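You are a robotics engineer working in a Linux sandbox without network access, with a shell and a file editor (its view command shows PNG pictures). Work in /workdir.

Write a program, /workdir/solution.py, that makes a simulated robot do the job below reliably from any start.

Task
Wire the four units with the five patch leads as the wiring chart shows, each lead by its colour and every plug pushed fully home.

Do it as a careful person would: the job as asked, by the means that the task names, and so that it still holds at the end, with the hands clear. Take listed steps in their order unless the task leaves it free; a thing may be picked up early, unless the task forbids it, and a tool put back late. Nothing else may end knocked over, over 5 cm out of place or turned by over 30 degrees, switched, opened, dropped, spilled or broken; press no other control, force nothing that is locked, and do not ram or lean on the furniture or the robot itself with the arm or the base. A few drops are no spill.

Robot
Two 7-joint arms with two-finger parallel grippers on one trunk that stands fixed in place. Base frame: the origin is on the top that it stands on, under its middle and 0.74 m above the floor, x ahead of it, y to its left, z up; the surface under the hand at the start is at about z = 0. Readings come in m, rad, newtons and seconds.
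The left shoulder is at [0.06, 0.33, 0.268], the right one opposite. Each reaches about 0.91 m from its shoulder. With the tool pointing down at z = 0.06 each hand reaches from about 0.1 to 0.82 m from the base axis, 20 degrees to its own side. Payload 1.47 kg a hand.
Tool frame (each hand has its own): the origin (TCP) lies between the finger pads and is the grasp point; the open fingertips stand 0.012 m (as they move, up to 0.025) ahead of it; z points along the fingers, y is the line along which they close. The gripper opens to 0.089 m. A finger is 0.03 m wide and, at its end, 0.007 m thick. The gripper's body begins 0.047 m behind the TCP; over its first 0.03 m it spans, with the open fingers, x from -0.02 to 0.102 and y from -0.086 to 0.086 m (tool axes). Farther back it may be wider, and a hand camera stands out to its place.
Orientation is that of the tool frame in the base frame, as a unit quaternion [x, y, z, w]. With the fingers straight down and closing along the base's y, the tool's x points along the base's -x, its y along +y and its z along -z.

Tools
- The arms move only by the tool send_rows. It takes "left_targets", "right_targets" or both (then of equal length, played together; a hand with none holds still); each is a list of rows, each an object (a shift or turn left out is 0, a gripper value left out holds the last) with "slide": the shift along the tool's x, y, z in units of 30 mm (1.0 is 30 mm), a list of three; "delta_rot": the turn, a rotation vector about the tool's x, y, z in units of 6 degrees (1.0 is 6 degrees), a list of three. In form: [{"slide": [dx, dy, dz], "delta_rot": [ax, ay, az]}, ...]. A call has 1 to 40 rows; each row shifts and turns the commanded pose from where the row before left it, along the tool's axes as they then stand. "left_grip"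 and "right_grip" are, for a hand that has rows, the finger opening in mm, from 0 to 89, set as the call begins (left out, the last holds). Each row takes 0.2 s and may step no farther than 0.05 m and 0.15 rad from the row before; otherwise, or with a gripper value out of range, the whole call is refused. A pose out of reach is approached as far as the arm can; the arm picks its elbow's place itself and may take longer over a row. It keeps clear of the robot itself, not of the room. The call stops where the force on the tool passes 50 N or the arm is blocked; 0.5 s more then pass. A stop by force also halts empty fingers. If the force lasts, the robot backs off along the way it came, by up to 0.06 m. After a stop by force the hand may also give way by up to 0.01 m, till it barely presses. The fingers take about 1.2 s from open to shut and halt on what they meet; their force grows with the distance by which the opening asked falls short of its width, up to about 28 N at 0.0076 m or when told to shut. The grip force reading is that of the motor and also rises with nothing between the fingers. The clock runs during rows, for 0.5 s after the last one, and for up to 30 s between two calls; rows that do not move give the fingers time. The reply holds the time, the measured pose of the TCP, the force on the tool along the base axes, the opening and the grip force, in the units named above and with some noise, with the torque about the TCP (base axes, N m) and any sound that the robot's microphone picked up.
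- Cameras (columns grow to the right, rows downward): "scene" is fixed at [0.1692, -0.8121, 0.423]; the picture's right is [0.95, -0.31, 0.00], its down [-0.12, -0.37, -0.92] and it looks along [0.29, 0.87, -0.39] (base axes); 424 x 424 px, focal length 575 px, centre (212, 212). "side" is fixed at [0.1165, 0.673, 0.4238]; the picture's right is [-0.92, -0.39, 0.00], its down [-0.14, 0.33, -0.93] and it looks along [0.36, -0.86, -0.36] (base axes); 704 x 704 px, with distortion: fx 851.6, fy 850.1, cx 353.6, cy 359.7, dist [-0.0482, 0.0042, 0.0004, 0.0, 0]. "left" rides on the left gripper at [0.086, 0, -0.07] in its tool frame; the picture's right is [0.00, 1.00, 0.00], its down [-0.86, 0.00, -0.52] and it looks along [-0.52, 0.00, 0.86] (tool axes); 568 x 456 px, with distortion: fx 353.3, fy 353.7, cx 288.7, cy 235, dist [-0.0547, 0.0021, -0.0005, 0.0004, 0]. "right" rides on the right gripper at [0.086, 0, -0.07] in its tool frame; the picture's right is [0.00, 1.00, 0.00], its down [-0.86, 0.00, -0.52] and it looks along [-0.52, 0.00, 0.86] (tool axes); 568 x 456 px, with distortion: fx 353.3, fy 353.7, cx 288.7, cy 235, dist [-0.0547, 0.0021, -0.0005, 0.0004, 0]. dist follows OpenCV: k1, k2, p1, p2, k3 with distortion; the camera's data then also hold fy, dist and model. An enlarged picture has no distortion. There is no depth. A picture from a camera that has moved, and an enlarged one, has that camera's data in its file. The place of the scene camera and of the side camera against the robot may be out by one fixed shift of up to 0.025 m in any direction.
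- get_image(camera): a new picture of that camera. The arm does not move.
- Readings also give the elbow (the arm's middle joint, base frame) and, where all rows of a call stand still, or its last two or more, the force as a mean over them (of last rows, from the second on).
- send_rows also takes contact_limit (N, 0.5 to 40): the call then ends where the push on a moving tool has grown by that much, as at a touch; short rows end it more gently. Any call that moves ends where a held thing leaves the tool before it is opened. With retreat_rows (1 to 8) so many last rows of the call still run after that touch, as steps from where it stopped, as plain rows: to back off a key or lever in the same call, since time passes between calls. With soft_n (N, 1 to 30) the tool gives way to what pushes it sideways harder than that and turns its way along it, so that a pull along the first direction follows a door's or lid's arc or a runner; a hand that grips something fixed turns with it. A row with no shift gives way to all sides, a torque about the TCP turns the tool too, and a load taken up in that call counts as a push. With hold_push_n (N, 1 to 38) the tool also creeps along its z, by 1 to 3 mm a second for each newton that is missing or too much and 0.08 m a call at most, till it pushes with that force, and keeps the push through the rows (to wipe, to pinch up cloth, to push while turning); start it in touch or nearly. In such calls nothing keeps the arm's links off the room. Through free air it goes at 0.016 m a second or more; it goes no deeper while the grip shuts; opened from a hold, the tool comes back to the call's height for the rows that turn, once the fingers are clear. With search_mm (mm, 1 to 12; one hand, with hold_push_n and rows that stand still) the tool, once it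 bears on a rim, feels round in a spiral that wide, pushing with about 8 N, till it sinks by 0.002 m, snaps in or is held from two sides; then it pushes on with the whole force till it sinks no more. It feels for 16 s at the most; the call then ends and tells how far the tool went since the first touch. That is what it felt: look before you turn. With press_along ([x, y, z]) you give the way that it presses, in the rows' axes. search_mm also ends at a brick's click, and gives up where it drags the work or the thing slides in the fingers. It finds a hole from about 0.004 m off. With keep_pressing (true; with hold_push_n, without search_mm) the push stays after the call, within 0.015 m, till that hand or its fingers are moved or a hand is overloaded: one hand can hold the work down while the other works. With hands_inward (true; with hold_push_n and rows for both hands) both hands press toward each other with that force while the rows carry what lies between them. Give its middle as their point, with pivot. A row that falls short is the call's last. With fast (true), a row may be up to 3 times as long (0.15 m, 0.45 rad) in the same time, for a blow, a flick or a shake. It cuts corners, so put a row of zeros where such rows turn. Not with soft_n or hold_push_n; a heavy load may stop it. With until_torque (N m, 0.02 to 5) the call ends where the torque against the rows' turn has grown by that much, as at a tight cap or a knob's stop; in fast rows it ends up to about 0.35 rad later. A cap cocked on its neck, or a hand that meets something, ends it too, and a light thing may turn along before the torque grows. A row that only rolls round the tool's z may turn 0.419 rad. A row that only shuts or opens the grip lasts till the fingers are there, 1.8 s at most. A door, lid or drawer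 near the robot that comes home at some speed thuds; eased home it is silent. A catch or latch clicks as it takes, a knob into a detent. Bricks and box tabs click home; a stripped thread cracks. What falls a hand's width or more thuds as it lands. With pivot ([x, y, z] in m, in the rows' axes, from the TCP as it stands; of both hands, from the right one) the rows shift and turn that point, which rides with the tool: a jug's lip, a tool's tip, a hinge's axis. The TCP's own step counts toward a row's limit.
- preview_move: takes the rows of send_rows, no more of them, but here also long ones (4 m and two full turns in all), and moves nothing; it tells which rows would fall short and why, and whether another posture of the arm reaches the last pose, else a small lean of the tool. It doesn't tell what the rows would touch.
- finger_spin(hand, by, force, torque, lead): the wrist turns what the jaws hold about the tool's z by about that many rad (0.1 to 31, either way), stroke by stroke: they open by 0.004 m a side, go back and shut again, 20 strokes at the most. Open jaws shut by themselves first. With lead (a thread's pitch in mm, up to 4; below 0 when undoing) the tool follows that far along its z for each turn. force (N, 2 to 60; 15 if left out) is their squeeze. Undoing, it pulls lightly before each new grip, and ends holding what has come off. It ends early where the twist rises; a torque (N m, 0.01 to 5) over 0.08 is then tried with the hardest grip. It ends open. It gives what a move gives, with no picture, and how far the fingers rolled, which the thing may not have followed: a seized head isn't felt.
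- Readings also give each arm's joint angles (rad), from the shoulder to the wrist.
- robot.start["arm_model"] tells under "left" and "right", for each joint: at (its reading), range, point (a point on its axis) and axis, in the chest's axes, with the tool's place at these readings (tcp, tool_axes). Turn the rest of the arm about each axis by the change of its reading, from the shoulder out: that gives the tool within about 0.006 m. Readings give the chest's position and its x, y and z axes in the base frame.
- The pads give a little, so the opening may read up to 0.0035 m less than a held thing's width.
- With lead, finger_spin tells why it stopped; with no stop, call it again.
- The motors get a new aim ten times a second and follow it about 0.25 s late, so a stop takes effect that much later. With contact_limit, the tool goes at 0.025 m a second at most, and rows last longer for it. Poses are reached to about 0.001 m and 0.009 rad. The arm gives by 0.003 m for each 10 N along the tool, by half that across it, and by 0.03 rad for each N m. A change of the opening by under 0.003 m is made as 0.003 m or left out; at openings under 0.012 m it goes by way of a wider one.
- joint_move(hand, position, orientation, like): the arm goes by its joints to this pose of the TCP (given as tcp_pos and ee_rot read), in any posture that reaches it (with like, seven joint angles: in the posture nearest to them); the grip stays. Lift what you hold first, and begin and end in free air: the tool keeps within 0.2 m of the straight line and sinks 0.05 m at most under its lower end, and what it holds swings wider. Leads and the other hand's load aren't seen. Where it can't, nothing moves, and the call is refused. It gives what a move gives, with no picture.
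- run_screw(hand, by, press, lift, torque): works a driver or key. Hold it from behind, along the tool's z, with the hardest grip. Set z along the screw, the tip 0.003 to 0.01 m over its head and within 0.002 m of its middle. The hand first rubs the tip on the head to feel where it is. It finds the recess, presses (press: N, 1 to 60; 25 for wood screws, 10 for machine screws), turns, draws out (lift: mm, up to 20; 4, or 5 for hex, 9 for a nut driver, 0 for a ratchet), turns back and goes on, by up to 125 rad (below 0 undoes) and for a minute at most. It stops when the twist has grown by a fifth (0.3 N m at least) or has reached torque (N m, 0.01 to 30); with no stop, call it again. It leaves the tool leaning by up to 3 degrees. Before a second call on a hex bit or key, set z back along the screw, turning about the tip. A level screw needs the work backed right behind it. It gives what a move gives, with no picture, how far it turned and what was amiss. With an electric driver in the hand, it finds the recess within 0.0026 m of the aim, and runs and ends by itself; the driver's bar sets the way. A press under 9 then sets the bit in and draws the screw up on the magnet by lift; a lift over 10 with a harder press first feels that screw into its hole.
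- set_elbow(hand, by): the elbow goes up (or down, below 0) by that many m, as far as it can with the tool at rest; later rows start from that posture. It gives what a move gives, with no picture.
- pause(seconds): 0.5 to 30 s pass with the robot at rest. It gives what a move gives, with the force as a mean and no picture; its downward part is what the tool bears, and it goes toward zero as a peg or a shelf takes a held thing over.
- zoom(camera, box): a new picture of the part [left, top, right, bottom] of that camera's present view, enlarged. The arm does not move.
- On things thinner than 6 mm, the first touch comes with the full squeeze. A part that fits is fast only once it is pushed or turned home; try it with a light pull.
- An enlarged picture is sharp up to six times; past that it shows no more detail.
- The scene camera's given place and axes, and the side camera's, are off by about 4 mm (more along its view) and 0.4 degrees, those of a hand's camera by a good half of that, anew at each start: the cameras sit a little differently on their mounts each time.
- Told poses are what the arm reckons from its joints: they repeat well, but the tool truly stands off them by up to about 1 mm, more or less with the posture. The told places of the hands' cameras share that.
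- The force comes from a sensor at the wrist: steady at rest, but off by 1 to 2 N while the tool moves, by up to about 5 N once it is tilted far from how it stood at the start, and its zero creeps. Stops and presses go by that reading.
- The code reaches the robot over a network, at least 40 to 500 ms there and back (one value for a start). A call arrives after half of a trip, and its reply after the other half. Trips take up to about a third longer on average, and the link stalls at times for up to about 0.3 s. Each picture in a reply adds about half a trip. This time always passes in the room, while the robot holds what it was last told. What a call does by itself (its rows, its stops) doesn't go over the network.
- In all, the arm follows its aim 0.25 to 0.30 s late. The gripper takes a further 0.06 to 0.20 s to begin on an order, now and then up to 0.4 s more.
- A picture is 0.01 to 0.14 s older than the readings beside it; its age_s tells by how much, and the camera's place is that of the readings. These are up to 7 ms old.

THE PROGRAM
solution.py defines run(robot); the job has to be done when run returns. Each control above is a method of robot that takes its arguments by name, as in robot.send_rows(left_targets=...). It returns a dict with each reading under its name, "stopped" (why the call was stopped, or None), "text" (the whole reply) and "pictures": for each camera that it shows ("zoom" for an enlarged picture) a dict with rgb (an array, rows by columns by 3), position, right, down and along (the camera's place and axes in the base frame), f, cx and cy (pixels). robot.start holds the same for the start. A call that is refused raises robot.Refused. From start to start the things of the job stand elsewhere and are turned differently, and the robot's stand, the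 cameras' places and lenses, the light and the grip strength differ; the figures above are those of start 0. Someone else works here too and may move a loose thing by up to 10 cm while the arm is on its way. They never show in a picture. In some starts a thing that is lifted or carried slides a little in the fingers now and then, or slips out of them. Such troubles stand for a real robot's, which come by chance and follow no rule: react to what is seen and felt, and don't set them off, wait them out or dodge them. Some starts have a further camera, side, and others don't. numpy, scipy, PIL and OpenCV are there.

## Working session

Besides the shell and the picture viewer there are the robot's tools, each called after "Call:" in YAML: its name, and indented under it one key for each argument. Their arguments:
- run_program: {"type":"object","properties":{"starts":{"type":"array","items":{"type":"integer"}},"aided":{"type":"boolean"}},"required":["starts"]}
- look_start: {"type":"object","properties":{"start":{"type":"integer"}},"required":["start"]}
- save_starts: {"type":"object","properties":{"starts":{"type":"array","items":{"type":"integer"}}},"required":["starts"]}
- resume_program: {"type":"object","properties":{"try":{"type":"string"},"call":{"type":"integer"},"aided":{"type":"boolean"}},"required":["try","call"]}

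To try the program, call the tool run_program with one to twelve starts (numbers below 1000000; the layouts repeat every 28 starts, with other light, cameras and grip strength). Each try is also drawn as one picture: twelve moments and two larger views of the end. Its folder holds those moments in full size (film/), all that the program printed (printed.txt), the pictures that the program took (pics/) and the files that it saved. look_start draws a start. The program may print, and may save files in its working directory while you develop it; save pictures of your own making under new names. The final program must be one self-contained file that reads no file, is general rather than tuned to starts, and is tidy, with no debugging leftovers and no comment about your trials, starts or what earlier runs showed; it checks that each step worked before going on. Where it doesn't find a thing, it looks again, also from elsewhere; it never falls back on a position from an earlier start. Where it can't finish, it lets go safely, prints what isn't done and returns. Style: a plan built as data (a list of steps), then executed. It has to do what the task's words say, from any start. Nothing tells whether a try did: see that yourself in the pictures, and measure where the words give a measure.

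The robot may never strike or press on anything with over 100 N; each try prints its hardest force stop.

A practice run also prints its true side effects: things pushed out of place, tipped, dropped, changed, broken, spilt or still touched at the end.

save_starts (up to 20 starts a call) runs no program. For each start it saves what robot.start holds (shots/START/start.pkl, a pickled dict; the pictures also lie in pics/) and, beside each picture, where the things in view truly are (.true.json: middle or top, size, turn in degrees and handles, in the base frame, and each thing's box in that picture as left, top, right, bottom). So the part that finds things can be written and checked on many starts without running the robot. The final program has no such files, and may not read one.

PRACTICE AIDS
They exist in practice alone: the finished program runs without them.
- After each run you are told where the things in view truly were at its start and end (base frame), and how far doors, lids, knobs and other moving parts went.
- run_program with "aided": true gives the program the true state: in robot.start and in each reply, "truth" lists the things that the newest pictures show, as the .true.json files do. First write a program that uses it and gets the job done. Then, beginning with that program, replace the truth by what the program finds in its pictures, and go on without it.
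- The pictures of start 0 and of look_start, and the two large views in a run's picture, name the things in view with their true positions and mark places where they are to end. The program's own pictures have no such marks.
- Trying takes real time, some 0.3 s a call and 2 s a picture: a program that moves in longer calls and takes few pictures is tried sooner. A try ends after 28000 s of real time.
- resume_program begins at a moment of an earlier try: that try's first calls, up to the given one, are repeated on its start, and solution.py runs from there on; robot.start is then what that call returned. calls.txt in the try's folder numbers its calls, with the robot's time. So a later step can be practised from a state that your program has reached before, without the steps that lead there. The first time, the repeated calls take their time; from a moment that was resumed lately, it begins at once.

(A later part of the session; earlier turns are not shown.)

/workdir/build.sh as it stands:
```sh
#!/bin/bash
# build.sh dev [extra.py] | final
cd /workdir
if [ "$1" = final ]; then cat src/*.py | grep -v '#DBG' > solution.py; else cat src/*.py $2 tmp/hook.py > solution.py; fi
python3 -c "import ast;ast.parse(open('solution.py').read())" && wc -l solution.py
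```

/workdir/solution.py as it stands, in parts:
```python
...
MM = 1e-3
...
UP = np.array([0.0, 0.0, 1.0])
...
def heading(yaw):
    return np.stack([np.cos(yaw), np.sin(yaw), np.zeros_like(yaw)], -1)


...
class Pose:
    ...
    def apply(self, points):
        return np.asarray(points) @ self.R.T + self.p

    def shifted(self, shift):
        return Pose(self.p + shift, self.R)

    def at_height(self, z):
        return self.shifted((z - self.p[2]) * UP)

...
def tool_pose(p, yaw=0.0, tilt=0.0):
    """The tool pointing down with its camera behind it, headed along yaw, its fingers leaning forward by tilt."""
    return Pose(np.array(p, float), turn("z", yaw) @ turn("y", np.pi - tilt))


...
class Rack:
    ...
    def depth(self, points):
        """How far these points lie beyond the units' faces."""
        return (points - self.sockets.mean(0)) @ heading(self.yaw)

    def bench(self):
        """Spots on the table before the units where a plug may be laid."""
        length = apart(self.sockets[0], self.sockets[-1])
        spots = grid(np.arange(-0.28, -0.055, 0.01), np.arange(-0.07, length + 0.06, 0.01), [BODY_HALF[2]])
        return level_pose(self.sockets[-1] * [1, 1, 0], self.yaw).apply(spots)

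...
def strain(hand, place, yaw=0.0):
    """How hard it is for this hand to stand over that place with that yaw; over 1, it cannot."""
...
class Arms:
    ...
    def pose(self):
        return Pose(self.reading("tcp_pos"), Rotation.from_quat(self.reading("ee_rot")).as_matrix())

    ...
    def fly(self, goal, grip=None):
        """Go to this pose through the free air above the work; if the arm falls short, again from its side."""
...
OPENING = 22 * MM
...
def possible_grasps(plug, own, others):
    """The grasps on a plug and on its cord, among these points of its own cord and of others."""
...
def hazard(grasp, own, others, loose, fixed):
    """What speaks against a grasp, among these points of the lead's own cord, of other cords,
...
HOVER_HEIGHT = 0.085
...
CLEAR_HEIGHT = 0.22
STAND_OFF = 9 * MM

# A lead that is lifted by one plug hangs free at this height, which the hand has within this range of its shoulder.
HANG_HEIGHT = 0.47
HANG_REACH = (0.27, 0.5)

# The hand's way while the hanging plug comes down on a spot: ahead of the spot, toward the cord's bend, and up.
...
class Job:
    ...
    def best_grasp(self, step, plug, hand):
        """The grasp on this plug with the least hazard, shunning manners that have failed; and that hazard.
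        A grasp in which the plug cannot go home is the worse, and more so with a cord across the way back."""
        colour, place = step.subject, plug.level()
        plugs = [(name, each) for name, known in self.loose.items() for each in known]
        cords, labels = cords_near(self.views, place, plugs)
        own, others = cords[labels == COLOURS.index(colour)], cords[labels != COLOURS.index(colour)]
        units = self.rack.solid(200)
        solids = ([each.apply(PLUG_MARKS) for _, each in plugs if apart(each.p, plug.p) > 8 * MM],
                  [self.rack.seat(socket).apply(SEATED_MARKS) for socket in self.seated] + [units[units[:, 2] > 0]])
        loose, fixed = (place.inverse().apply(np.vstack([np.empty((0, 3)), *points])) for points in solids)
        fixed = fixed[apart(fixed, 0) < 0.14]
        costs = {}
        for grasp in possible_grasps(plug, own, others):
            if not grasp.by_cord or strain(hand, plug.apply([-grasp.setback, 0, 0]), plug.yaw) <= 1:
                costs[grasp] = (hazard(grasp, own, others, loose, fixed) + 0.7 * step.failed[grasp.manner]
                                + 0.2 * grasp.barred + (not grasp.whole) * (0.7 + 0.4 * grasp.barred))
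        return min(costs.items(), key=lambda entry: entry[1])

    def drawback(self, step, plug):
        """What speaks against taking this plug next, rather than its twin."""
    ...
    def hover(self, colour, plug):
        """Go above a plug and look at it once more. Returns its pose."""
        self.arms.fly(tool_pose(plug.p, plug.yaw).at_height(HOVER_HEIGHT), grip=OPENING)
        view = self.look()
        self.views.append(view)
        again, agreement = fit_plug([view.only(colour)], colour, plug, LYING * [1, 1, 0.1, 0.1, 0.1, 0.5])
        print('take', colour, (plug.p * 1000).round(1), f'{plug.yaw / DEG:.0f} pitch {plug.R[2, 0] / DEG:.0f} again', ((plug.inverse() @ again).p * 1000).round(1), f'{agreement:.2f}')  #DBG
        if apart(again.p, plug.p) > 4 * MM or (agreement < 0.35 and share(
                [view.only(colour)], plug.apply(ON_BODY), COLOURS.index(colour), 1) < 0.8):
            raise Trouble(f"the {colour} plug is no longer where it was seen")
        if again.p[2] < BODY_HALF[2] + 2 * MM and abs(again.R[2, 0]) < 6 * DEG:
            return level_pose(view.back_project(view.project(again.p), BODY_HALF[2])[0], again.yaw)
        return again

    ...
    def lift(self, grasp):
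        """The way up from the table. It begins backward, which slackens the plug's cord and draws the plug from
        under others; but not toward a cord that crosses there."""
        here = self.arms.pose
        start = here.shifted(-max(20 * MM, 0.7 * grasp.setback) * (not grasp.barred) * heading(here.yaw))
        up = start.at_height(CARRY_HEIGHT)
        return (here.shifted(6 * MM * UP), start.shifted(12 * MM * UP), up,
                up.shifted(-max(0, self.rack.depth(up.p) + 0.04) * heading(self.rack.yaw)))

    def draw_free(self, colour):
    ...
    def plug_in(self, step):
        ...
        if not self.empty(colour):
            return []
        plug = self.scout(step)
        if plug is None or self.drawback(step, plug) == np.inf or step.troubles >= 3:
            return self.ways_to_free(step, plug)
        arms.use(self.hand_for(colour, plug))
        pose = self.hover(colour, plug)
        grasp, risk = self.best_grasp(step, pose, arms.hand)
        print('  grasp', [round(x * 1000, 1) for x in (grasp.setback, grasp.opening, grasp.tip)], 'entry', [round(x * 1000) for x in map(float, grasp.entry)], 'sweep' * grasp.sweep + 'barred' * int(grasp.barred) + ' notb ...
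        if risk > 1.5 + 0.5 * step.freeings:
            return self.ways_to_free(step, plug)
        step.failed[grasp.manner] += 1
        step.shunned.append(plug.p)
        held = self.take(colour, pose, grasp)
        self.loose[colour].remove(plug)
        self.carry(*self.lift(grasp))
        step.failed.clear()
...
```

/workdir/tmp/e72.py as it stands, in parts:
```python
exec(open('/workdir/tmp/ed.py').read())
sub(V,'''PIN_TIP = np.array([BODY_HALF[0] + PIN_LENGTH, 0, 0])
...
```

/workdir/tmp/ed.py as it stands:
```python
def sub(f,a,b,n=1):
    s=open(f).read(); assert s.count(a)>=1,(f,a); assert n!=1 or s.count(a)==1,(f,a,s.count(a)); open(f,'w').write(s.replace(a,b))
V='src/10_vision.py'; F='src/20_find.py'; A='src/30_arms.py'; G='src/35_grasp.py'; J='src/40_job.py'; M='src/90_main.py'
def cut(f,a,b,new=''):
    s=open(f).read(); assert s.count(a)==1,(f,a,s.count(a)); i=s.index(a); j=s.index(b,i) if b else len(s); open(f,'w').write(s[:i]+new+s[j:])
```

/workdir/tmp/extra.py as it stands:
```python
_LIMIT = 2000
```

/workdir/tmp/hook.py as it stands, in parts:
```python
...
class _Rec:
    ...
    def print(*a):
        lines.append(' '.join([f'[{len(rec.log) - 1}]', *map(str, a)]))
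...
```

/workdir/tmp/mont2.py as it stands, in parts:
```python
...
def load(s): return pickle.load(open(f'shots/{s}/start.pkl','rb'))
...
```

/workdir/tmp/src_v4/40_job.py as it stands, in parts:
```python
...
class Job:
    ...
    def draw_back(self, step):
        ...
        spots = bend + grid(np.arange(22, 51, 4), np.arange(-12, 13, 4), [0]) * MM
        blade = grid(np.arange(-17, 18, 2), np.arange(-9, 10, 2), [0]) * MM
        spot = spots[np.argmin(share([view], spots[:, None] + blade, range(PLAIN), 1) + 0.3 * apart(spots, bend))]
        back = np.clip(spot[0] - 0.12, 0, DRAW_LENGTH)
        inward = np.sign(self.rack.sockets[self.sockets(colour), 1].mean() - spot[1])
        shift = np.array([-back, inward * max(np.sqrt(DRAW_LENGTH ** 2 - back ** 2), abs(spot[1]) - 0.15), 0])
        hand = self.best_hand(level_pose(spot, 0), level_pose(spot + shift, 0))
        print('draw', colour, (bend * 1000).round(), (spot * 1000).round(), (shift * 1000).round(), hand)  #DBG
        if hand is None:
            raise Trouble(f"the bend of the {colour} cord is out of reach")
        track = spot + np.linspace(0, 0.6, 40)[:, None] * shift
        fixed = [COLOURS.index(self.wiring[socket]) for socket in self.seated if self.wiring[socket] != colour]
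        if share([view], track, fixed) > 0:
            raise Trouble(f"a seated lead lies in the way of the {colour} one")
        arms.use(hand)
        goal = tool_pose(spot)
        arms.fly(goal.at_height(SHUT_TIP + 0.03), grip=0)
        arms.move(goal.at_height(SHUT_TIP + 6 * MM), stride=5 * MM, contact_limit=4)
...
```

View /workdir/runs/030_start182/film.png

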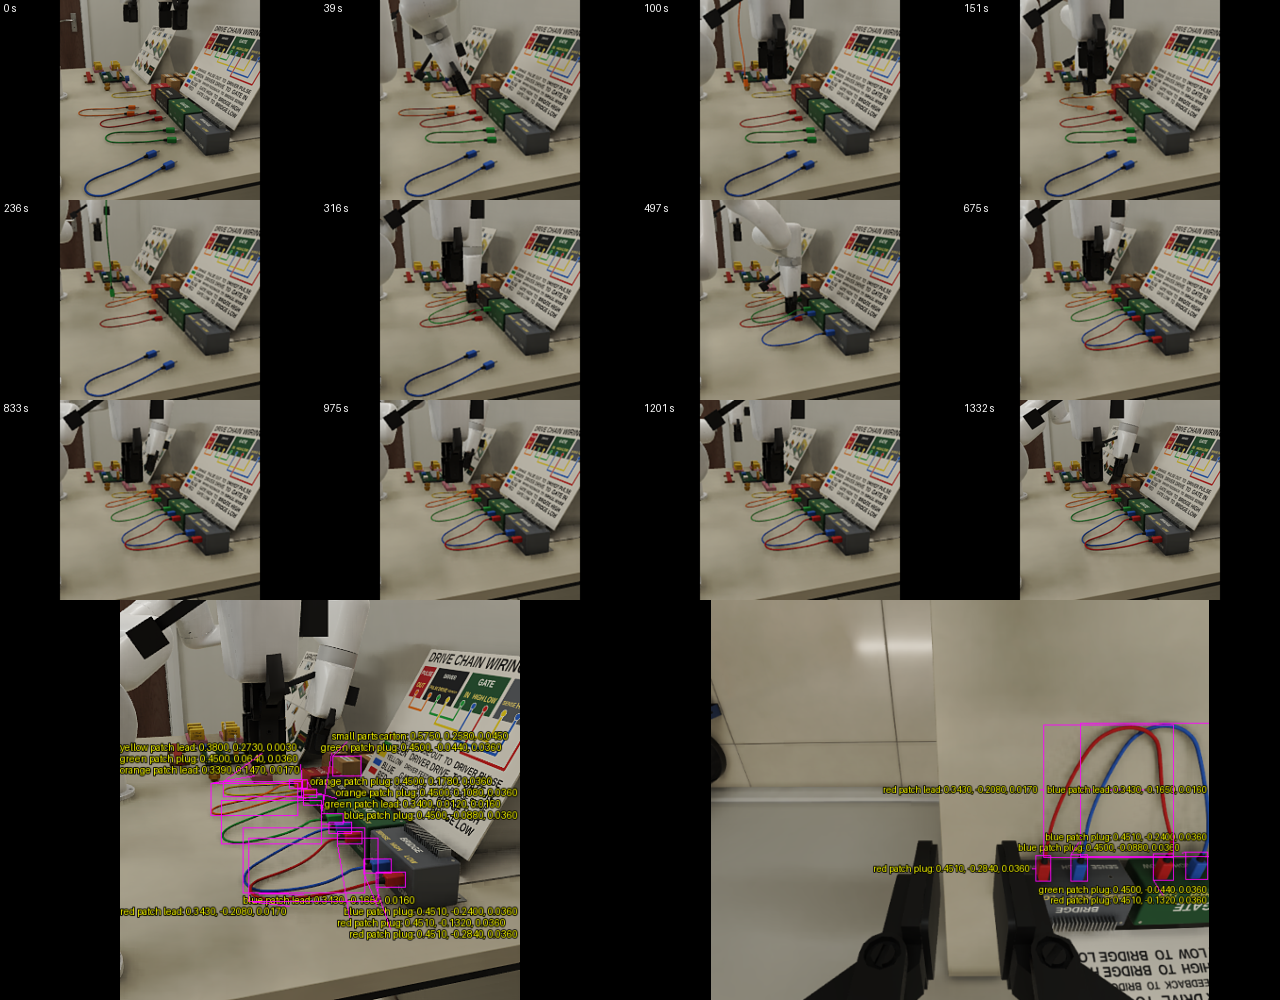

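```bash
cd /workdir && ls shots | tr '\n' ' '; echo; grep -n 'depth(plug.p) >' tmp/src_v*/40_job.py | cut -c1-170; python3 - <<'E'
import json,glob,collections
for s in (14,23,25,27,6):
    seen={}
    for f in glob.glob(f'shots/{s}/pics/*.true.json')+glob.glob(f'shots/{s}/*.true.json'):
        d=json.load(open(f))
        for t in (d if isinstance(d,list) else d.get('things',d.get('truth',[]))):
            n=t.get('name'); p=t.get('middle') or t.get('top')
            if p and p[1]>0.12 and p[0]>0.42 or 'chart' in n: seen[(n,tuple(p))]=t
    print('##',s)
    for (n,p),t in seen.items(): print('  ',n,p,t.get('size'),t.get('turn',t.get('turned')))
E
python3 tmp/pp.py 2 560 030_182:253,255 030_191:197,199
```

```text
0 1 10 11 12 13 14 15 16 17 18 19 2 20 21 22 23 24 25 26 27 3 4 5 6 7 8 9 
tmp/src_v2/40_job.py:144:                total += np.exp(-(inside / 0.025) ** 2) * (1 + (self.rack.depth(plug.p) > -0.05))
tmp/src_v2/40_job.py:394:        if hand is None or self.rack.depth(plug.p) > 0.02 or step.failed.total() >= 3:
tmp/src_v3/40_job.py:164:                total += np.exp(-(inside / 0.025) ** 2) * (1 + (self.rack.depth(plug.p) > -0.05))
tmp/src_v3/40_job.py:465:        if hand is None or self.rack.depth(plug.p) > 0.02 or step.troubles >= 3:
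tmp/src_v4/40_job.py:545:        if hand is None or self.rack.depth(plug.p) > 0.02 or step.troubles >= 3:
tmp/src_v5/40_job.py:572:        if hand is None or self.rack.depth(plug.p) > 0.02 or step.troubles >= 3:
tmp/src_v6/40_job.py:583:        if hand is None or self.rack.depth(plug.p) > 0.02 or step.troubles >= 3:
tmp/src_v6b/40_job.py:655:        if hand is None or self.rack.depth(plug.p) > 0.02 or step.troubles >= 3:
tmp/src_v8/40_job.py:218:        if hand is None or self.rack.depth(plug.p) > 0.02:
tmp/src_v9/40_job.py:218:        if hand is None or self.rack.depth(plug.p) > 0.02:
## 14Traceback (most recent call last):
  File "<stdin>", line 8, in <module>
TypeError: 'NoneType' object is not iterable
```

View /workdir/tmp/a.png

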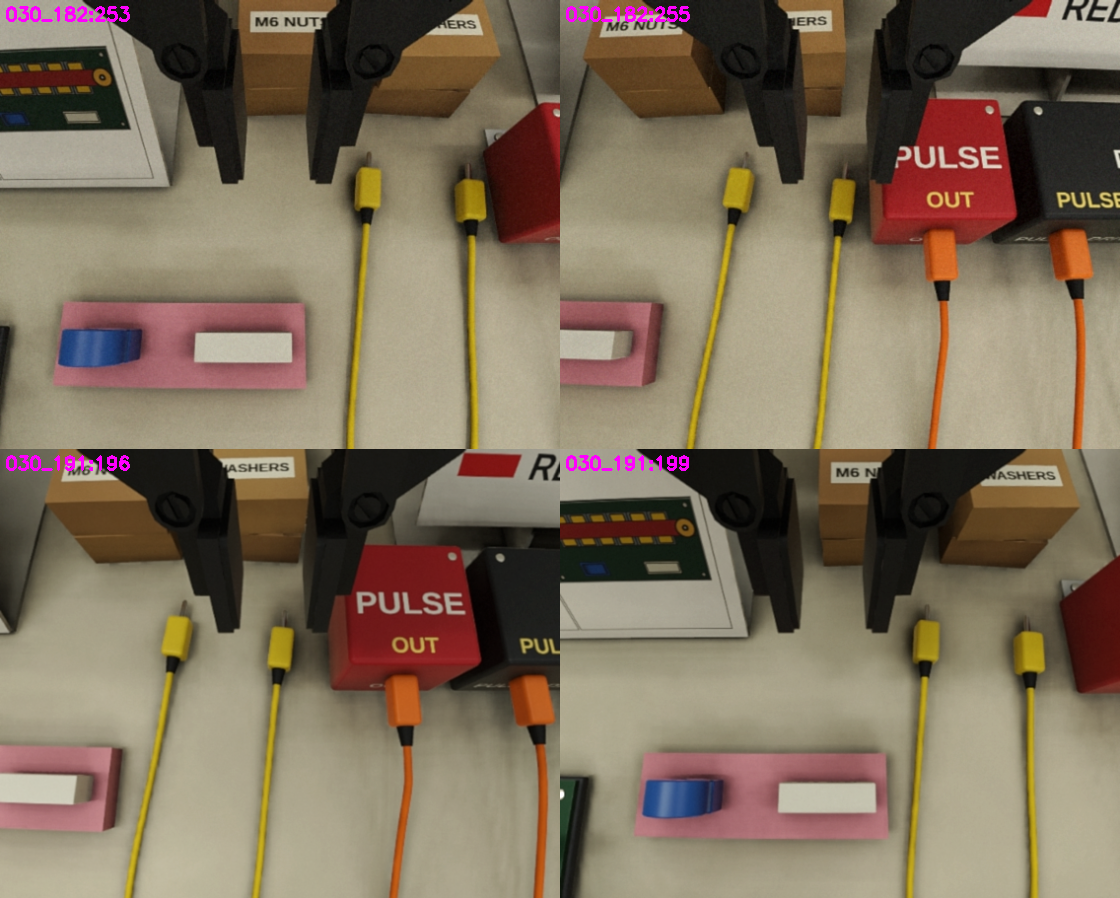

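```bash
cd /workdir && cat > tmp/e73.py <<'E'
exec(open('/workdir/tmp/ed.py').read())
sub(J,'''STAND_OFF = 9 * MM

''','''STAND_OFF = 9 * MM

# The hand goes no farther than this beyond the units' faces, as other things may stand there.
FARTHEST = 25 * MM

''')
sub(J,'''        for grasp in possible_grasps(plug, own, others):
            if not grasp.by_cord or strain(hand, plug.apply([-grasp.setback, 0, 0]), plug.yaw) <= 1:
                costs[grasp] = (hazard(grasp, own, others, loose, fixed) + 0.7 * step.failed[grasp.manner]
                                + 0.2 * grasp.barred + (not grasp.whole) * (0.7 + 0.4 * grasp.barred))
        return min(costs.items(), key=lambda entry: entry[1])
''','''        for grasp in possible_grasps(plug, own, others):
            way = place.apply([tips for tips, _ in grasp.stations])
            if self.rack.depth(way).max() < FARTHEST and (not grasp.by_cord or strain(hand, way[-1], plug.yaw) <= 1):
                costs[grasp] = (hazard(grasp, own, others, loose, fixed) + 0.7 * step.failed[grasp.manner]
                                + 0.2 * grasp.barred + (not grasp.whole) * (0.7 + 0.4 * grasp.barred))
        return min(costs.items(), key=lambda entry: entry[1], default=(None, np.inf))
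''')
sub(J,'''        if hand is None or self.rack.depth(plug.p) > 0.02:
''','''        if hand is None:
''')
sub(J,'''        self.arms.fly(tool_pose(plug.p, plug.yaw).at_height(HOVER_HEIGHT), grip=OPENING)
''','''        self.arms.fly(self.rack.held_back(tool_pose(plug.p, plug.yaw).at_height(HOVER_HEIGHT), FARTHEST), grip=OPENING)
''')
sub(J,'''        return (here.shifted(6 * MM * UP), start.shifted(12 * MM * UP), up,
                up.shifted(-max(0, self.rack.depth(up.p) + 0.04) * heading(self.rack.yaw)))
''','''        return here.shifted(6 * MM * UP), start.shifted(12 * MM * UP), up, self.rack.held_back(up, -0.04)
''')
sub(F,'''    def bench(self):
''','''    def held_back(self, pose, depth):
        """This pose, drawn back if it lies deeper than that."""
        return pose.shifted(-max(0, self.depth(pose.p) - depth) * heading(self.yaw))

    def bench(self):
''')
sub(J,'''        print('  grasp', [round''','''        grasp and print('  grasp', [round''')
E
python3 tmp/e73.py && ./build.sh final && awk 'length>120{print FILENAME": "FNR": "length}' solution.py; ./build.sh dev tmp/extra.py; cat tmp/replay.py; for s in 030_start182 030_start191 030_start193 030_start195; do python3 tmp/replay.py runs/$s 2>&1 | tail -3 | cut -c1-250; done
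```

```text
1572 solution.py
1631 solution.py
"""replay.py RUNDIR... : run the current src against recorded replies (smoke test)"""
import sys,glob,pickle,time,io,contextlib
exec(compile(''.join(open(f).read() for f in sorted(glob.glob('/workdir/src/*.py'))),'solution.py','exec'))
np.set_printoptions(precision=3,suppress=True,linewidth=200,legacy='1.25')
class End(BaseException): pass
class Replay:
    class Refused(Exception): pass
    def __init__(s,L): s.L=L; s.i=0; s.start=L[0][2]
    def __getattr__(s,name):
        def f(**a):
            s.i+=1
            if s.i>=len(s.L) or s.L[s.i][0]!=name: raise End()
            n,_,rep=s.L[s.i]
            if isinstance(rep,str): raise s.Refused(rep)
            rep=dict(rep)
            if rep.get('pictures'): rep['pictures']={k:dict(v,rgb=cv2.imdecode(v['rgb'],1)) for k,v in rep['pictures'].items()}
            return rep
        return f
for r in sys.argv[1:]:
    R=Replay(pickle.load(open(r+'/rec.pkl','rb'))); out=io.StringIO()
    with contextlib.redirect_stdout(out):
        try: run(R)
        except End: pass
    open('/workdir/tmp/replay.txt','w').write(out.getvalue())
    print(r,R.i,len(R.L),'|',out.getvalue().split('\n')[-2][:150],flush=True)
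runs/030_start182 257 901 | loose y(486 228 8 -6)(494 293 7 -7)
runs/030_start191 201 901 | loose y(485 190 6 -7)(493 256 5 -6) b(345 -344 7 21)(371 -405 6 21)
runs/030_start193 347 348 | == retire  1 915.4
runs/030_start195 326 327 | == retire  1 803.1
```

Call:
run_program:
  starts: [182,191,184,185,186,187,210,219,221,223,196,197]

```text
start 182: the program ran to its end; ended at 816 s after 330 calls; force stops 0; side effects: none; picture: runs/031_start182/film.png
truly, at the start (base frame, m): orange patch lead middle [0.239, 0.088, 0.003]; orange patch plug middle [0.358, 0.091, 0.007], turned -105.0 degrees; orange patch plug middle [0.341, 0.027, 0.007], turned -105.0 degrees; green patch lead middle [0.308, -0.15, 0.003]; green patch plug middle [0.427, -0.148, 0.007], turned -105.0 degrees; green patch plug middle [0.409, -0.212, 0.007], turned -105.0 degrees; yellow patch lead middle [0.38, 0.273, 0.003]; yellow patch plug middle [0.498, 0.293, 0.007], turned -97.0 degrees; yellow patch plug middle [0.49, 0.227, 0.007], turned -97.0 degrees; blue patch lead middle [0.242, -0.344, 0.003]; blue patch plug middle [0.335, -0.27, 0.007], turned -68.0 degrees; blue patch plug middle [0.36, -0.331, 0.007], turned -68.0 degrees; red patch lead middle [0.305, -0.022, 0.003]; red patch plug middle [0.418, 0.019, 0.007], turned -88.0 degrees; red patch plug middle [0.42, -0.047, 0.007], turned -88.0 degrees; small parts carton middle [0.575, 0.258, 0.045], turned -88.0 degrees
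truly, at the end (base frame, m): orange patch lead middle [0.339, 0.147, 0.016]; orange patch plug middle [0.45, 0.178, 0.036], turned -90.0 degrees; orange patch plug middle [0.45, 0.108, 0.036], turned -90.0 degrees; green patch lead middle [0.34, 0.012, 0.016]; green patch plug middle [0.45, 0.064, 0.036], turned -90.0 degrees; green patch plug middle [0.451, -0.044, 0.036], turned -90.0 degrees; yellow patch lead middle [0.35, -0.087, 0.019]; yellow patch plug middle [0.45, 0.02, 0.036], turned -90.0 degrees; yellow patch plug middle [0.451, -0.196, 0.036], turned -90.0 degrees; blue patch lead middle [0.343, -0.164, 0.015]; blue patch plug middle [0.45, -0.088, 0.036], turned -90.0 degrees; blue patch plug middle [0.451, -0.24, 0.036], turned -90.0 degrees; red patch lead middle [0.343, -0.209, 0.018]; red patch plug middle [0.45, -0.132, 0.036], turned -90.0 degrees; red patch plug middle [0.45, -0.284, 0.036], turned -90.0 degrees; brass thumb nut middle [0.297, 0.379, 0.009], turned -90.0 degrees
[328] == retire  1 806.3
[330] real 1293 cpu 30 pictures 88

start 191: the program ran to its end; ended at 870 s after 320 calls; force stops 0; side effects: none; picture: runs/031_start191/film.png
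truly, at the start (base frame, m): orange patch lead middle [0.288, 0.002, 0.004]; orange patch plug middle [0.391, 0.059, 0.007], turned -73.0 degrees; orange patch plug middle [0.404, 0.014, 0.007], turned -71.0 degrees; green patch lead middle [0.215, -0.155, 0.003]; green patch plug middle [0.329, -0.122, 0.007], turned -90.0 degrees; green patch plug middle [0.329, -0.188, 0.007], turned -90.0 degrees; yellow patch lead middle [0.379, 0.236, 0.003]; yellow patch plug middle [0.496, 0.256, 0.007], turned -96.0 degrees; yellow patch plug middle [0.489, 0.191, 0.007], turned -96.0 degrees; blue patch lead middle [0.257, -0.418, 0.003]; blue patch plug middle [0.349, -0.343, 0.007], turned -67.0 degrees; blue patch plug middle [0.375, -0.403, 0.007], turned -67.0 degrees; red patch lead middle [0.318, -0.063, 0.003]; red patch plug middle [0.433, -0.09, 0.007], turned -119.0 degrees; red patch plug middle [0.401, -0.149, 0.007], turned -120.0 degrees; small parts carton middle [0.575, 0.208, 0.045], turned -88.0 degrees
truly, at the end (base frame, m): orange patch lead middle [0.339, 0.097, 0.017]; orange patch plug middle [0.45, 0.128, 0.036], turned -90.0 degrees; orange patch plug middle [0.45, 0.058, 0.036], turned -90.0 degrees; green patch lead middle [0.34, -0.039, 0.016]; green patch plug middle [0.45, 0.014, 0.036], turned -90.0 degrees; green patch plug middle [0.451, -0.094, 0.036], turned -90.0 degrees; yellow patch lead middle [0.351, -0.137, 0.018]; yellow patch plug middle [0.45, -0.03, 0.036], turned -90.0 degrees; yellow patch plug middle [0.451, -0.246, 0.036], turned -90.0 degrees; blue patch lead middle [0.342, -0.211, 0.018]; blue patch plug middle [0.45, -0.138, 0.036], turned -90.0 degrees; blue patch plug middle [0.451, -0.29, 0.036], turned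 -90.0 degrees; red patch lead middle [0.343, -0.259, 0.015]; red patch plug middle [0.451, -0.182, 0.036], turned -90.0 degrees; red patch plug middle [0.451, -0.334, 0.036], turned -90.0 degrees; brass thumb nut middle [0.305, 0.395, 0.009], turned -90.0 degrees
[318] == retire  1 860.0
[320] real 1299 cpu 29 pictures 86

start 184: the program ran to its end; ended at 773 s after 319 calls; force stops 0; side effects: none; picture: runs/031_start184/film.png
truly, at the start (base frame, m): orange patch lead middle [0.298, 0.095, 0.003]; orange patch plug middle [0.415, 0.115, 0.007], turned -96.0 degrees; orange patch plug middle [0.408, 0.049, 0.007], turned -96.0 degrees; green patch lead middle [0.205, -0.125, 0.004]; green patch plug middle [0.322, -0.102, 0.007], turned -95.0 degrees; green patch plug middle [0.316, -0.167, 0.007], turned -95.0 degrees; yellow patch lead middle [0.29, 0.265, 0.003]; yellow patch plug middle [0.409, 0.262, 0.007], turned -107.0 degrees; yellow patch plug middle [0.389, 0.199, 0.007], turned -107.0 degrees; blue patch lead middle [0.263, -0.361, 0.003]; blue patch plug middle [0.36, -0.292, 0.007], turned -71.0 degrees; blue patch plug middle [0.382, -0.355, 0.007], turned -71.0 degrees; red patch lead middle [0.272, -0.097, 0.003]; red patch plug middle [0.373, -0.035, 0.007], turned -75.0 degrees; red patch plug middle [0.391, -0.099, 0.007], turned -75.0 degrees; wiring chart middle [0.647, -0.05, 0.148], turned -90.0 degrees
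truly, at the end (base frame, m): orange patch lead middle [0.34, 0.148, 0.016]; orange patch plug middle [0.45, 0.178, 0.036], turned -90.0 degrees; orange patch plug middle [0.45, 0.108, 0.036], turned -90.0 degrees; green patch lead middle [0.34, 0.012, 0.017]; green patch plug middle [0.45, 0.064, 0.036], turned -90.0 degrees; green patch plug middle [0.45, -0.044, 0.036], turned -90.0 degrees; yellow patch lead middle [0.351, -0.089, 0.018]; yellow patch plug middle [0.45, 0.02, 0.036], turned -90.0 degrees; yellow patch plug middle [0.451, -0.196, 0.036], turned -90.0 degrees; blue patch lead middle [0.343, -0.166, 0.018]; blue patch plug middle [0.451, -0.088, 0.036], turned -90.0 degrees; blue patch plug middle [0.451, -0.24, 0.036], turned -90.0 degrees; red patch lead middle [0.343, -0.208, 0.014]; red patch plug middle [0.45, -0.132, 0.036], turned -90.0 degrees; red patch plug middle [0.451, -0.284, 0.036], turned -90.0 degrees; brass thumb nut middle [0.297, 0.379, 0.009], turned -90.0 degrees
[317] == retire  1 765.1
[319] real 1214 cpu 34 pictures 88

start 185: the program ran to its end; ended at 853 s after 316 calls; force stops 0; side effects: none; picture: runs/031_start185/film.png
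truly, at the start (base frame, m): orange patch lead middle [0.251, 0.0, 0.004]; orange patch plug middle [0.369, 0.019, 0.007], turned -94.0 degrees; orange patch plug middle [0.359, -0.048, 0.007], turned -98.0 degrees; green patch lead middle [0.251, -0.128, 0.003]; green patch plug middle [0.37, -0.125, 0.007], turned -105.0 degrees; green patch plug middle [0.353, -0.189, 0.007], turned -105.0 degrees; yellow patch lead middle [0.349, 0.32, 0.003]; yellow patch plug middle [0.47, 0.3, 0.007], turned -124.0 degrees; yellow patch plug middle [0.434, 0.245, 0.007], turned -124.0 degrees; blue patch lead middle [0.318, -0.4, 0.002]; blue patch plug middle [0.398, -0.313, 0.007], turned -59.0 degrees; blue patch plug middle [0.432, -0.369, 0.007], turned -59.0 degrees; red patch lead middle [0.276, -0.05, 0.003]; red patch plug middle [0.39, -0.017, 0.007], turned -90.0 degrees; red patch plug middle [0.391, -0.083, 0.007], turned -90.0 degrees; small parts carton middle [0.575, 0.258, 0.045], turned -88.0 degrees
truly, at the end (base frame, m): orange patch lead middle [0.339, 0.147, 0.017]; orange patch plug middle [0.45, 0.178, 0.036], turned -90.0 degrees; orange patch plug middle [0.45, 0.108, 0.036], turned -90.0 degrees; green patch lead middle [0.341, 0.014, 0.015]; green patch plug middle [0.45, 0.064, 0.036], turned -90.0 degrees; green patch plug middle [0.451, -0.044, 0.036], turned -90.0 degrees; yellow patch lead middle [0.352, -0.096, 0.019]; yellow patch plug middle [0.45, 0.02, 0.036], turned -90.0 degrees; yellow patch plug middle [0.451, -0.196, 0.036], turned -90.0 degrees; blue patch lead middle [0.343, -0.162, 0.018]; blue patch plug middle [0.451, -0.088, 0.036], turned -90.0 degrees; blue patch plug middle [0.451, -0.24, 0.036], turned -90.0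 degrees; red patch lead middle [0.344, -0.208, 0.014]; red patch plug middle [0.45, -0.132, 0.036], turned -90.0 degrees; red patch plug middle [0.451, -0.284, 0.036], turned -90.0 degrees; brass thumb nut middle [0.297, 0.379, 0.009], turned -90.0 degrees
[314] == retire  1 843.0
[316] real 1287 cpu 30 pictures 88

start 186: the program ran to its end; ended at 733 s after 313 calls; force stops 0; side effects: none; picture: runs/031_start186/film.png
truly, at the start (base frame, m): orange patch lead middle [0.278, 0.108, 0.003]; orange patch plug middle [0.395, 0.091, 0.007], turned -114.0 degrees; orange patch plug middle [0.368, 0.031, 0.007], turned -114.0 degrees; green patch lead middle [0.16, -0.07, 0.003]; green patch plug middle [0.273, -0.036, 0.007], turned -89.0 degrees; green patch plug middle [0.274, -0.102, 0.007], turned -89.0 degrees; yellow patch lead middle [0.281, 0.261, 0.003]; yellow patch plug middle [0.398, 0.241, 0.007], turned -116.0 degrees; yellow patch plug middle [0.37, 0.182, 0.007], turned -116.0 degrees; blue patch lead middle [0.263, -0.272, 0.003]; blue patch plug middle [0.377, -0.238, 0.007], turned -90.0 degrees; blue patch plug middle [0.377, -0.304, 0.007], turned -90.0 degrees; red patch lead middle [0.312, -0.149, 0.003]; red patch plug middle [0.414, -0.088, 0.007], turned -75.0 degrees; red patch plug middle [0.431, -0.152, 0.007], turned -75.0 degrees; small parts carton middle [0.575, 0.258, 0.045], turned -88.0 degrees
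truly, at the end (base frame, m): orange patch lead middle [0.339, 0.147, 0.016]; orange patch plug middle [0.45, 0.178, 0.036], turned -90.0 degrees; orange patch plug middle [0.45, 0.108, 0.036], turned -90.0 degrees; green patch lead middle [0.34, 0.012, 0.017]; green patch plug middle [0.45, 0.064, 0.036], turned -90.0 degrees; green patch plug middle [0.45, -0.044, 0.036], turned -90.0 degrees; yellow patch lead middle [0.35, -0.089, 0.019]; yellow patch plug middle [0.45, 0.02, 0.036], turned -90.0 degrees; yellow patch plug middle [0.45, -0.196, 0.036], turned -90.0 degrees; blue patch lead middle [0.343, -0.165, 0.016]; blue patch plug middle [0.45, -0.088, 0.036], turned -90.0 degrees; blue patch plug middle [0.45, -0.24, 0.036], turned -90.0 degrees; red patch lead middle [0.344, -0.208, 0.015]; red patch plug middle [0.45, -0.132, 0.036], turned -90.0 degrees; red patch plug middle [0.45, -0.284, 0.036], turned -90.0 degrees; brass thumb nut middle [0.297, 0.379, 0.009], turned -90.0 degrees
[311] == retire  1 725.7
[313] real 1213 cpu 31 pictures 86

start 187: the program ran to its end; ended at 1045 s after 372 calls; force stops 0; side effects: none; picture: runs/031_start187/film.png
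truly, at the start (base frame, m): orange patch lead middle [0.229, 0.074, 0.003]; orange patch plug middle [0.348, 0.084, 0.007], turned -101.0 degrees; orange patch plug middle [0.335, 0.019, 0.007], turned -101.0 degrees; green patch lead middle [0.182, -0.146, 0.003]; green patch plug middle [0.295, -0.11, 0.007], turned -89.0 degrees; green patch plug middle [0.297, -0.176, 0.007], turned -88.0 degrees; yellow patch lead middle [0.217, 0.171, 0.003]; yellow patch plug middle [0.329, 0.211, 0.007], turned -87.0 degrees; yellow patch plug middle [0.333, 0.145, 0.007], turned -87.0 degrees; blue patch lead middle [0.321, -0.366, 0.003]; blue patch plug middle [0.409, -0.285, 0.007], turned -64.0 degrees; blue patch plug middle [0.438, -0.344, 0.007], turned -64.0 degrees; red patch lead middle [0.315, -0.106, 0.003]; red patch plug middle [0.424, -0.059, 0.007], turned -83.0 degrees; red patch plug middle [0.432, -0.125, 0.007], turned -83.0 degrees; small parts carton middle [0.575, 0.258, 0.045], turned -88.0 degrees
truly, at the end (base frame, m): orange patch lead middle [0.339, 0.146, 0.016]; orange patch plug middle [0.45, 0.178, 0.036], turned -90.0 degrees; orange patch plug middle [0.45, 0.108, 0.036], turned -90.0 degrees; green patch lead middle [0.341, 0.011, 0.015]; green patch plug middle [0.45, 0.064, 0.036], turned -90.0 degrees; green patch plug middle [0.45, -0.044, 0.036], turned -90.0 degrees; yellow patch lead middle [0.352, -0.089, 0.015]; yellow patch plug middle [0.45, 0.02, 0.036], turned -90.0 degrees; yellow patch plug middle [0.451, -0.196, 0.036], turned -90.0 degrees; blue patch lead middle [0.343, -0.166, 0.018]; blue patch plug middle [0.451, -0.088, 0.036], turned -90.0 degrees; blue patch plug middle [0.45, -0.24, 0.036], turned -90.0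 degrees; red patch lead middle [0.343, -0.208, 0.016]; red patch plug middle [0.45, -0.132, 0.036], turned -90.0 degrees; red patch plug middle [0.451, -0.284, 0.036], turned -90.0 degrees; brass thumb nut middle [0.297, 0.379, 0.009], turned -90.0 degrees
[370] == retire  1 1037.0
[372] real 1673 cpu 38 pictures 102

start 210: the program ran to its end; ended at 863 s after 330 calls; force stops 0; side effects: none; picture: runs/031_start210/film.png
truly, at the start (base frame, m): orange patch lead middle [0.239, 0.088, 0.003]; orange patch plug middle [0.358, 0.091, 0.007], turned -105.0 degrees; orange patch plug middle [0.341, 0.027, 0.007], turned -105.0 degrees; green patch lead middle [0.308, -0.15, 0.003]; green patch plug middle [0.427, -0.148, 0.007], turned -105.0 degrees; green patch plug middle [0.409, -0.212, 0.007], turned -105.0 degrees; yellow patch lead middle [0.38, 0.273, 0.003]; yellow patch plug middle [0.498, 0.293, 0.007], turned -97.0 degrees; yellow patch plug middle [0.49, 0.227, 0.007], turned -97.0 degrees; blue patch lead middle [0.242, -0.344, 0.003]; blue patch plug middle [0.335, -0.27, 0.007], turned -68.0 degrees; blue patch plug middle [0.36, -0.331, 0.007], turned -68.0 degrees; red patch lead middle [0.305, -0.022, 0.003]; red patch plug middle [0.418, 0.019, 0.007], turned -88.0 degrees; red patch plug middle [0.42, -0.047, 0.007], turned -88.0 degrees; wiring chart middle [0.647, -0.05, 0.148], turned -90.0 degrees
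truly, at the end (base frame, m): orange patch lead middle [0.339, 0.147, 0.016]; orange patch plug middle [0.45, 0.178, 0.036], turned -90.0 degrees; orange patch plug middle [0.45, 0.108, 0.036], turned -90.0 degrees; green patch lead middle [0.34, 0.012, 0.016]; green patch plug middle [0.45, 0.064, 0.036], turned -90.0 degrees; green patch plug middle [0.45, -0.044, 0.036], turned -90.0 degrees; yellow patch lead middle [0.35, -0.087, 0.018]; yellow patch plug middle [0.45, 0.02, 0.036], turned -90.0 degrees; yellow patch plug middle [0.45, -0.196, 0.036], turned -90.0 degrees; blue patch lead middle [0.343, -0.165, 0.015]; blue patch plug middle [0.451, -0.088, 0.036], turned -90.0 degrees; blue patch plug middle [0.451, -0.24, 0.036], turned -90.0 degrees; red patch lead middle [0.343, -0.209, 0.017]; red patch plug middle [0.45, -0.132, 0.036], turned -90.0 degrees; red patch plug middle [0.451, -0.284, 0.036], turned -90.0 degrees; brass thumb nut middle [0.297, 0.379, 0.009], turned -90.0 degrees
[327] == retire  1 849.1
[330] real 1294 cpu 29 pictures 88

start 219: the program ran to its end; ended at 825 s after 318 calls; force stops 0; side effects: none; picture: runs/031_start219/film.png
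truly, at the start (base frame, m): orange patch lead middle [0.288, 0.002, 0.004]; orange patch plug middle [0.391, 0.059, 0.007], turned -73.0 degrees; orange patch plug middle [0.404, 0.014, 0.007], turned -71.0 degrees; green patch lead middle [0.215, -0.155, 0.003]; green patch plug middle [0.329, -0.122, 0.007], turned -90.0 degrees; green patch plug middle [0.329, -0.188, 0.007], turned -90.0 degrees; yellow patch lead middle [0.379, 0.236, 0.003]; yellow patch plug middle [0.496, 0.256, 0.007], turned -96.0 degrees; yellow patch plug middle [0.489, 0.191, 0.007], turned -96.0 degrees; blue patch lead middle [0.257, -0.418, 0.003]; blue patch plug middle [0.349, -0.343, 0.007], turned -67.0 degrees; blue patch plug middle [0.375, -0.403, 0.007], turned -67.0 degrees; red patch lead middle [0.318, -0.063, 0.003]; red patch plug middle [0.433, -0.09, 0.007], turned -119.0 degrees; red patch plug middle [0.401, -0.149, 0.007], turned -120.0 degrees; wiring chart middle [0.642, -0.1, 0.148], turned -89.0 degrees
truly, at the end (base frame, m): orange patch lead middle [0.339, 0.097, 0.016]; orange patch plug middle [0.45, 0.128, 0.036], turned -90.0 degrees; orange patch plug middle [0.45, 0.058, 0.036], turned -90.0 degrees; green patch lead middle [0.34, -0.038, 0.015]; green patch plug middle [0.45, 0.014, 0.036], turned -90.0 degrees; green patch plug middle [0.45, -0.094, 0.036], turned -90.0 degrees; yellow patch lead middle [0.351, -0.137, 0.019]; yellow patch plug middle [0.45, -0.03, 0.036], turned -90.0 degrees; yellow patch plug middle [0.451, -0.246, 0.036], turned -90.0 degrees; blue patch lead middle [0.349, -0.207, 0.032]; blue patch plug middle [0.45, -0.29, 0.036], turned -90.0 degrees; blue patch plug middle [0.451, -0.138, 0.036], turned -104.0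 degrees; red patch lead middle [0.343, -0.262, 0.018]; red patch plug middle [0.451, -0.182, 0.036], turned -75.0 degrees; red patch plug middle [0.451, -0.334, 0.036], turned -90.0 degrees; brass thumb nut middle [0.305, 0.395, 0.009], turned -90.0 degrees
[316] == retire  1 816.7
[318] real 1253 cpu 30 pictures 86

start 221: the program ran to its end; ended at 868 s after 349 calls; force stops 1, the hardest at 50 N; side effects: none; picture: runs/031_start221/film.png
truly, at the start (base frame, m): orange patch lead middle [0.31, 0.014, 0.003]; orange patch plug middle [0.427, 0.032, 0.007], turned -97.0 degrees; orange patch plug middle [0.419, -0.033, 0.007], turned -97.0 degrees; green patch lead middle [0.26, -0.232, 0.003]; green patch plug middle [0.356, -0.172, 0.007], turned -76.0 degrees; green patch plug middle [0.385, -0.236, 0.007], turned -81.0 degrees; yellow patch lead middle [0.388, 0.25, 0.003]; yellow patch plug middle [0.51, 0.237, 0.007], turned -119.0 degrees; yellow patch plug middle [0.478, 0.179, 0.007], turned -119.0 degrees; blue patch lead middle [0.294, -0.367, 0.003]; blue patch plug middle [0.385, -0.29, 0.007], turned -66.0 degrees; blue patch plug middle [0.412, -0.35, 0.007], turned -66.0 degrees; red patch lead middle [0.265, -0.138, 0.003]; red patch plug middle [0.35, -0.051, 0.007], turned -59.0 degrees; red patch plug middle [0.377, -0.11, 0.007], turned -63.0 degrees; small parts carton middle [0.575, 0.208, 0.045], turned -88.0 degrees
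truly, at the end (base frame, m): orange patch lead middle [0.339, 0.098, 0.016]; orange patch plug middle [0.45, 0.128, 0.036], turned -90.0 degrees; orange patch plug middle [0.45, 0.058, 0.036], turned -90.0 degrees; green patch lead middle [0.341, -0.043, 0.015]; green patch plug middle [0.45, 0.014, 0.036], turned -90.0 degrees; green patch plug middle [0.451, -0.094, 0.036], turned -90.0 degrees; yellow patch lead middle [0.365, -0.136, 0.029]; yellow patch plug middle [0.451, -0.246, 0.036], turned -90.0 degrees; yellow patch plug middle [0.45, -0.03, 0.036], turned 6.0 degrees; blue patch lead middle [0.343, -0.216, 0.016]; blue patch plug middle [0.451, -0.138, 0.036], turned -90.0 degrees; blue patch plug middle [0.45, -0.29, 0.036], turned -90.0 degrees; red patch lead middle [0.342, -0.257, 0.018]; red patch plug middle [0.45, -0.182, 0.036], turned -90.0 degrees; red patch plug middle [0.451, -0.334, 0.036], turned -90.0 degrees; brass thumb nut middle [0.305, 0.395, 0.009], turned -90.0 degrees
[347] == retire  1 861.4
[349] real 1414 cpu 36 pictures 100

start 223: the program ran to its end; ended at 121 s after 68 calls; force stops 0; side effects: none; picture: runs/031_start223/film.png
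truly, at the start (base frame, m): orange patch lead middle [0.287, 0.076, 0.003]; orange patch plug middle [0.404, 0.098, 0.007], turned -96.0 degrees; orange patch plug middle [0.397, 0.032, 0.007], turned -96.0 degrees; green patch lead middle [0.305, -0.235, 0.003]; green patch plug middle [0.386, -0.149, 0.007], turned -59.0 degrees; green patch plug middle [0.42, -0.206, 0.007], turned -59.0 degrees; yellow patch lead middle [0.379, 0.314, 0.003]; yellow patch plug middle [0.503, 0.302, 0.007], turned -128.0 degrees; yellow patch plug middle [0.463, 0.25, 0.007], turned -128.0 degrees; blue patch lead middle [0.263, -0.357, 0.003]; blue patch plug middle [0.362, -0.291, 0.007], turned -73.0 degrees; blue patch plug middle [0.382, -0.354, 0.007], turned -73.0 degrees; red patch lead middle [0.264, -0.029, 0.003]; red patch plug middle [0.38, -0.002, 0.007], turned -93.0 degrees; red patch plug middle [0.377, -0.068, 0.007], turned -93.0 degrees; wiring chart middle [0.643, -0.037, 0.148], turned -91.0 degrees
truly, at the end (base frame, m): orange patch lead middle [0.287, 0.076, 0.003]; orange patch plug middle [0.404, 0.098, 0.007], turned -96.0 degrees; orange patch plug middle [0.397, 0.032, 0.007], turned -96.0 degrees; green patch lead middle [0.305, -0.235, 0.003]; green patch plug middle [0.386, -0.149, 0.007], turned -59.0 degrees; green patch plug middle [0.42, -0.206, 0.007], turned -59.0 degrees; yellow patch lead middle [0.379, 0.314, 0.003]; yellow patch plug middle [0.503, 0.302, 0.007], turned -128.0 degrees; yellow patch plug middle [0.463, 0.25, 0.007], turned -128.0 degrees; blue patch lead middle [0.263, -0.357, 0.003]; blue patch plug middle [0.362, -0.291, 0.007], turned -73.0 degrees; blue patch plug middle [0.382, -0.354, 0.007], turned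 -73.0 degrees; red patch lead middle [0.264, -0.029, 0.003]; red patch plug middle [0.38, -0.002, 0.007], turned -93.0 degrees; red patch plug middle [0.377, -0.068, 0.007], turned -93.0 degrees; brass thumb nut middle [0.297, 0.379, 0.009], turned -90.0 degrees
[68] Not done: no lead is plugged in.
[68] real 99 cpu 4 pictures 19

start 196: the program ran to its end; ended at 889 s after 338 calls; force stops 0; side effects: none; picture: runs/031_start196/film.png
truly, at the start (base frame, m): orange patch lead middle [0.298, 0.093, 0.003]; orange patch plug middle [0.419, 0.118, 0.007], turned -104.0 degrees; orange patch plug middle [0.403, 0.054, 0.007], turned -104.0 degrees; green patch lead middle [0.254, -0.092, 0.003]; green patch plug middle [0.368, -0.124, 0.007], turned -122.0 degrees; green patch plug middle [0.333, -0.18, 0.007], turned -122.0 degrees; yellow patch lead middle [0.238, 0.158, 0.003]; yellow patch plug middle [0.349, 0.201, 0.007], turned -85.0 degrees; yellow patch plug middle [0.355, 0.135, 0.007], turned -85.0 degrees; blue patch lead middle [0.27, -0.319, 0.003]; blue patch plug middle [0.374, -0.262, 0.007], turned -77.0 degrees; blue patch plug middle [0.389, -0.326, 0.007], turned -77.0 degrees; red patch lead middle [0.318, -0.121, 0.009]; red patch plug middle [0.409, -0.046, 0.007], turned -67.0 degrees; red patch plug middle [0.434, -0.107, 0.007], turned -67.0 degrees; wiring chart middle [0.647, -0.05, 0.148], turned -90.0 degrees
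truly, at the end (base frame, m): orange patch lead middle [0.341, 0.13, 0.015]; orange patch plug middle [0.45, 0.178, 0.036], turned -90.0 degrees; orange patch plug middle [0.45, 0.108, 0.036], turned -90.0 degrees; green patch lead middle [0.355, -0.002, 0.02]; green patch plug middle [0.45, -0.044, 0.036], turned -90.0 degrees; green patch plug middle [0.45, 0.064, 0.036], turned -143.0 degrees; yellow patch lead middle [0.351, -0.084, 0.016]; yellow patch plug middle [0.45, 0.02, 0.036], turned -90.0 degrees; yellow patch plug middle [0.451, -0.196, 0.036], turned -90.0 degrees; blue patch lead middle [0.342, -0.165, 0.018]; blue patch plug middle [0.45, -0.088, 0.036], turned -90.0 degrees; blue patch plug middle [0.451, -0.24, 0.036], turned -90.0 degrees; red patch lead middle [0.343, -0.21, 0.019]; red patch plug middle [0.451, -0.132, 0.036], turned -90.0 degrees; red patch plug middle [0.451, -0.284, 0.036], turned -90.0 degrees; brass thumb nut middle [0.305, 0.445, 0.009], turned -90.0 degrees
[336] == retire  1 881.4
[338] real 1365 cpu 37 pictures 92

start 197: the program ran to its end; ended at 801 s after 315 calls; force stops 0; side effects: none; picture: runs/031_start197/film.png
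truly, at the start (base frame, m): orange patch lead middle [0.303, 0.066, 0.003]; orange patch plug middle [0.414, 0.109, 0.007], turned -85.0 degrees; orange patch plug middle [0.42, 0.044, 0.007], turned -84.0 degrees; green patch lead middle [0.306, -0.158, 0.004]; green patch plug middle [0.419, -0.122, 0.007], turned -89.0 degrees; green patch plug middle [0.42, -0.188, 0.007], turned -89.0 degrees; yellow patch lead middle [0.389, 0.222, 0.005]; yellow patch plug middle [0.476, 0.288, 0.007], turned -57.0 degrees; yellow patch plug middle [0.512, 0.233, 0.007], turned -57.0 degrees; blue patch lead middle [0.211, -0.178, 0.003]; blue patch plug middle [0.329, -0.165, 0.007], turned -100.0 degrees; blue patch plug middle [0.318, -0.23, 0.007], turned -100.0 degrees; red patch lead middle [0.226, 0.055, 0.004]; red patch plug middle [0.35, 0.048, 0.007], turned -105.0 degrees; red patch plug middle [0.319, -0.007, 0.007], turned -104.0 degrees; wiring chart middle [0.645, -0.016, 0.148], turned -92.0 degrees
truly, at the end (base frame, m): orange patch lead middle [0.339, 0.147, 0.016]; orange patch plug middle [0.45, 0.178, 0.036], turned -90.0 degrees; orange patch plug middle [0.45, 0.108, 0.036], turned -90.0 degrees; green patch lead middle [0.34, 0.008, 0.016]; green patch plug middle [0.45, 0.064, 0.036], turned -90.0 degrees; green patch plug middle [0.45, -0.044, 0.036], turned -90.0 degrees; yellow patch lead middle [0.352, -0.077, 0.022]; yellow patch plug middle [0.45, 0.02, 0.036], turned -90.0 degrees; yellow patch plug middle [0.451, -0.196, 0.036], turned -90.0 degrees; blue patch lead middle [0.343, -0.165, 0.016]; blue patch plug middle [0.45, -0.088, 0.036], turned -90.0 degrees; blue patch plug middle [0.451, -0.24, 0.036], turned -90.0 degrees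; red patch lead middle [0.343, -0.206, 0.017]; red patch plug middle [0.451, -0.132, 0.036], turned -90.0 degrees; red patch plug middle [0.451, -0.284, 0.036], turned -90.0 degrees; white bleeder resistor middle [0.402, 0.368, 0.02], turned -90.0 degrees
[313] == retire  1 792.2
[315] real 1247 cpu 30 pictures 86
```

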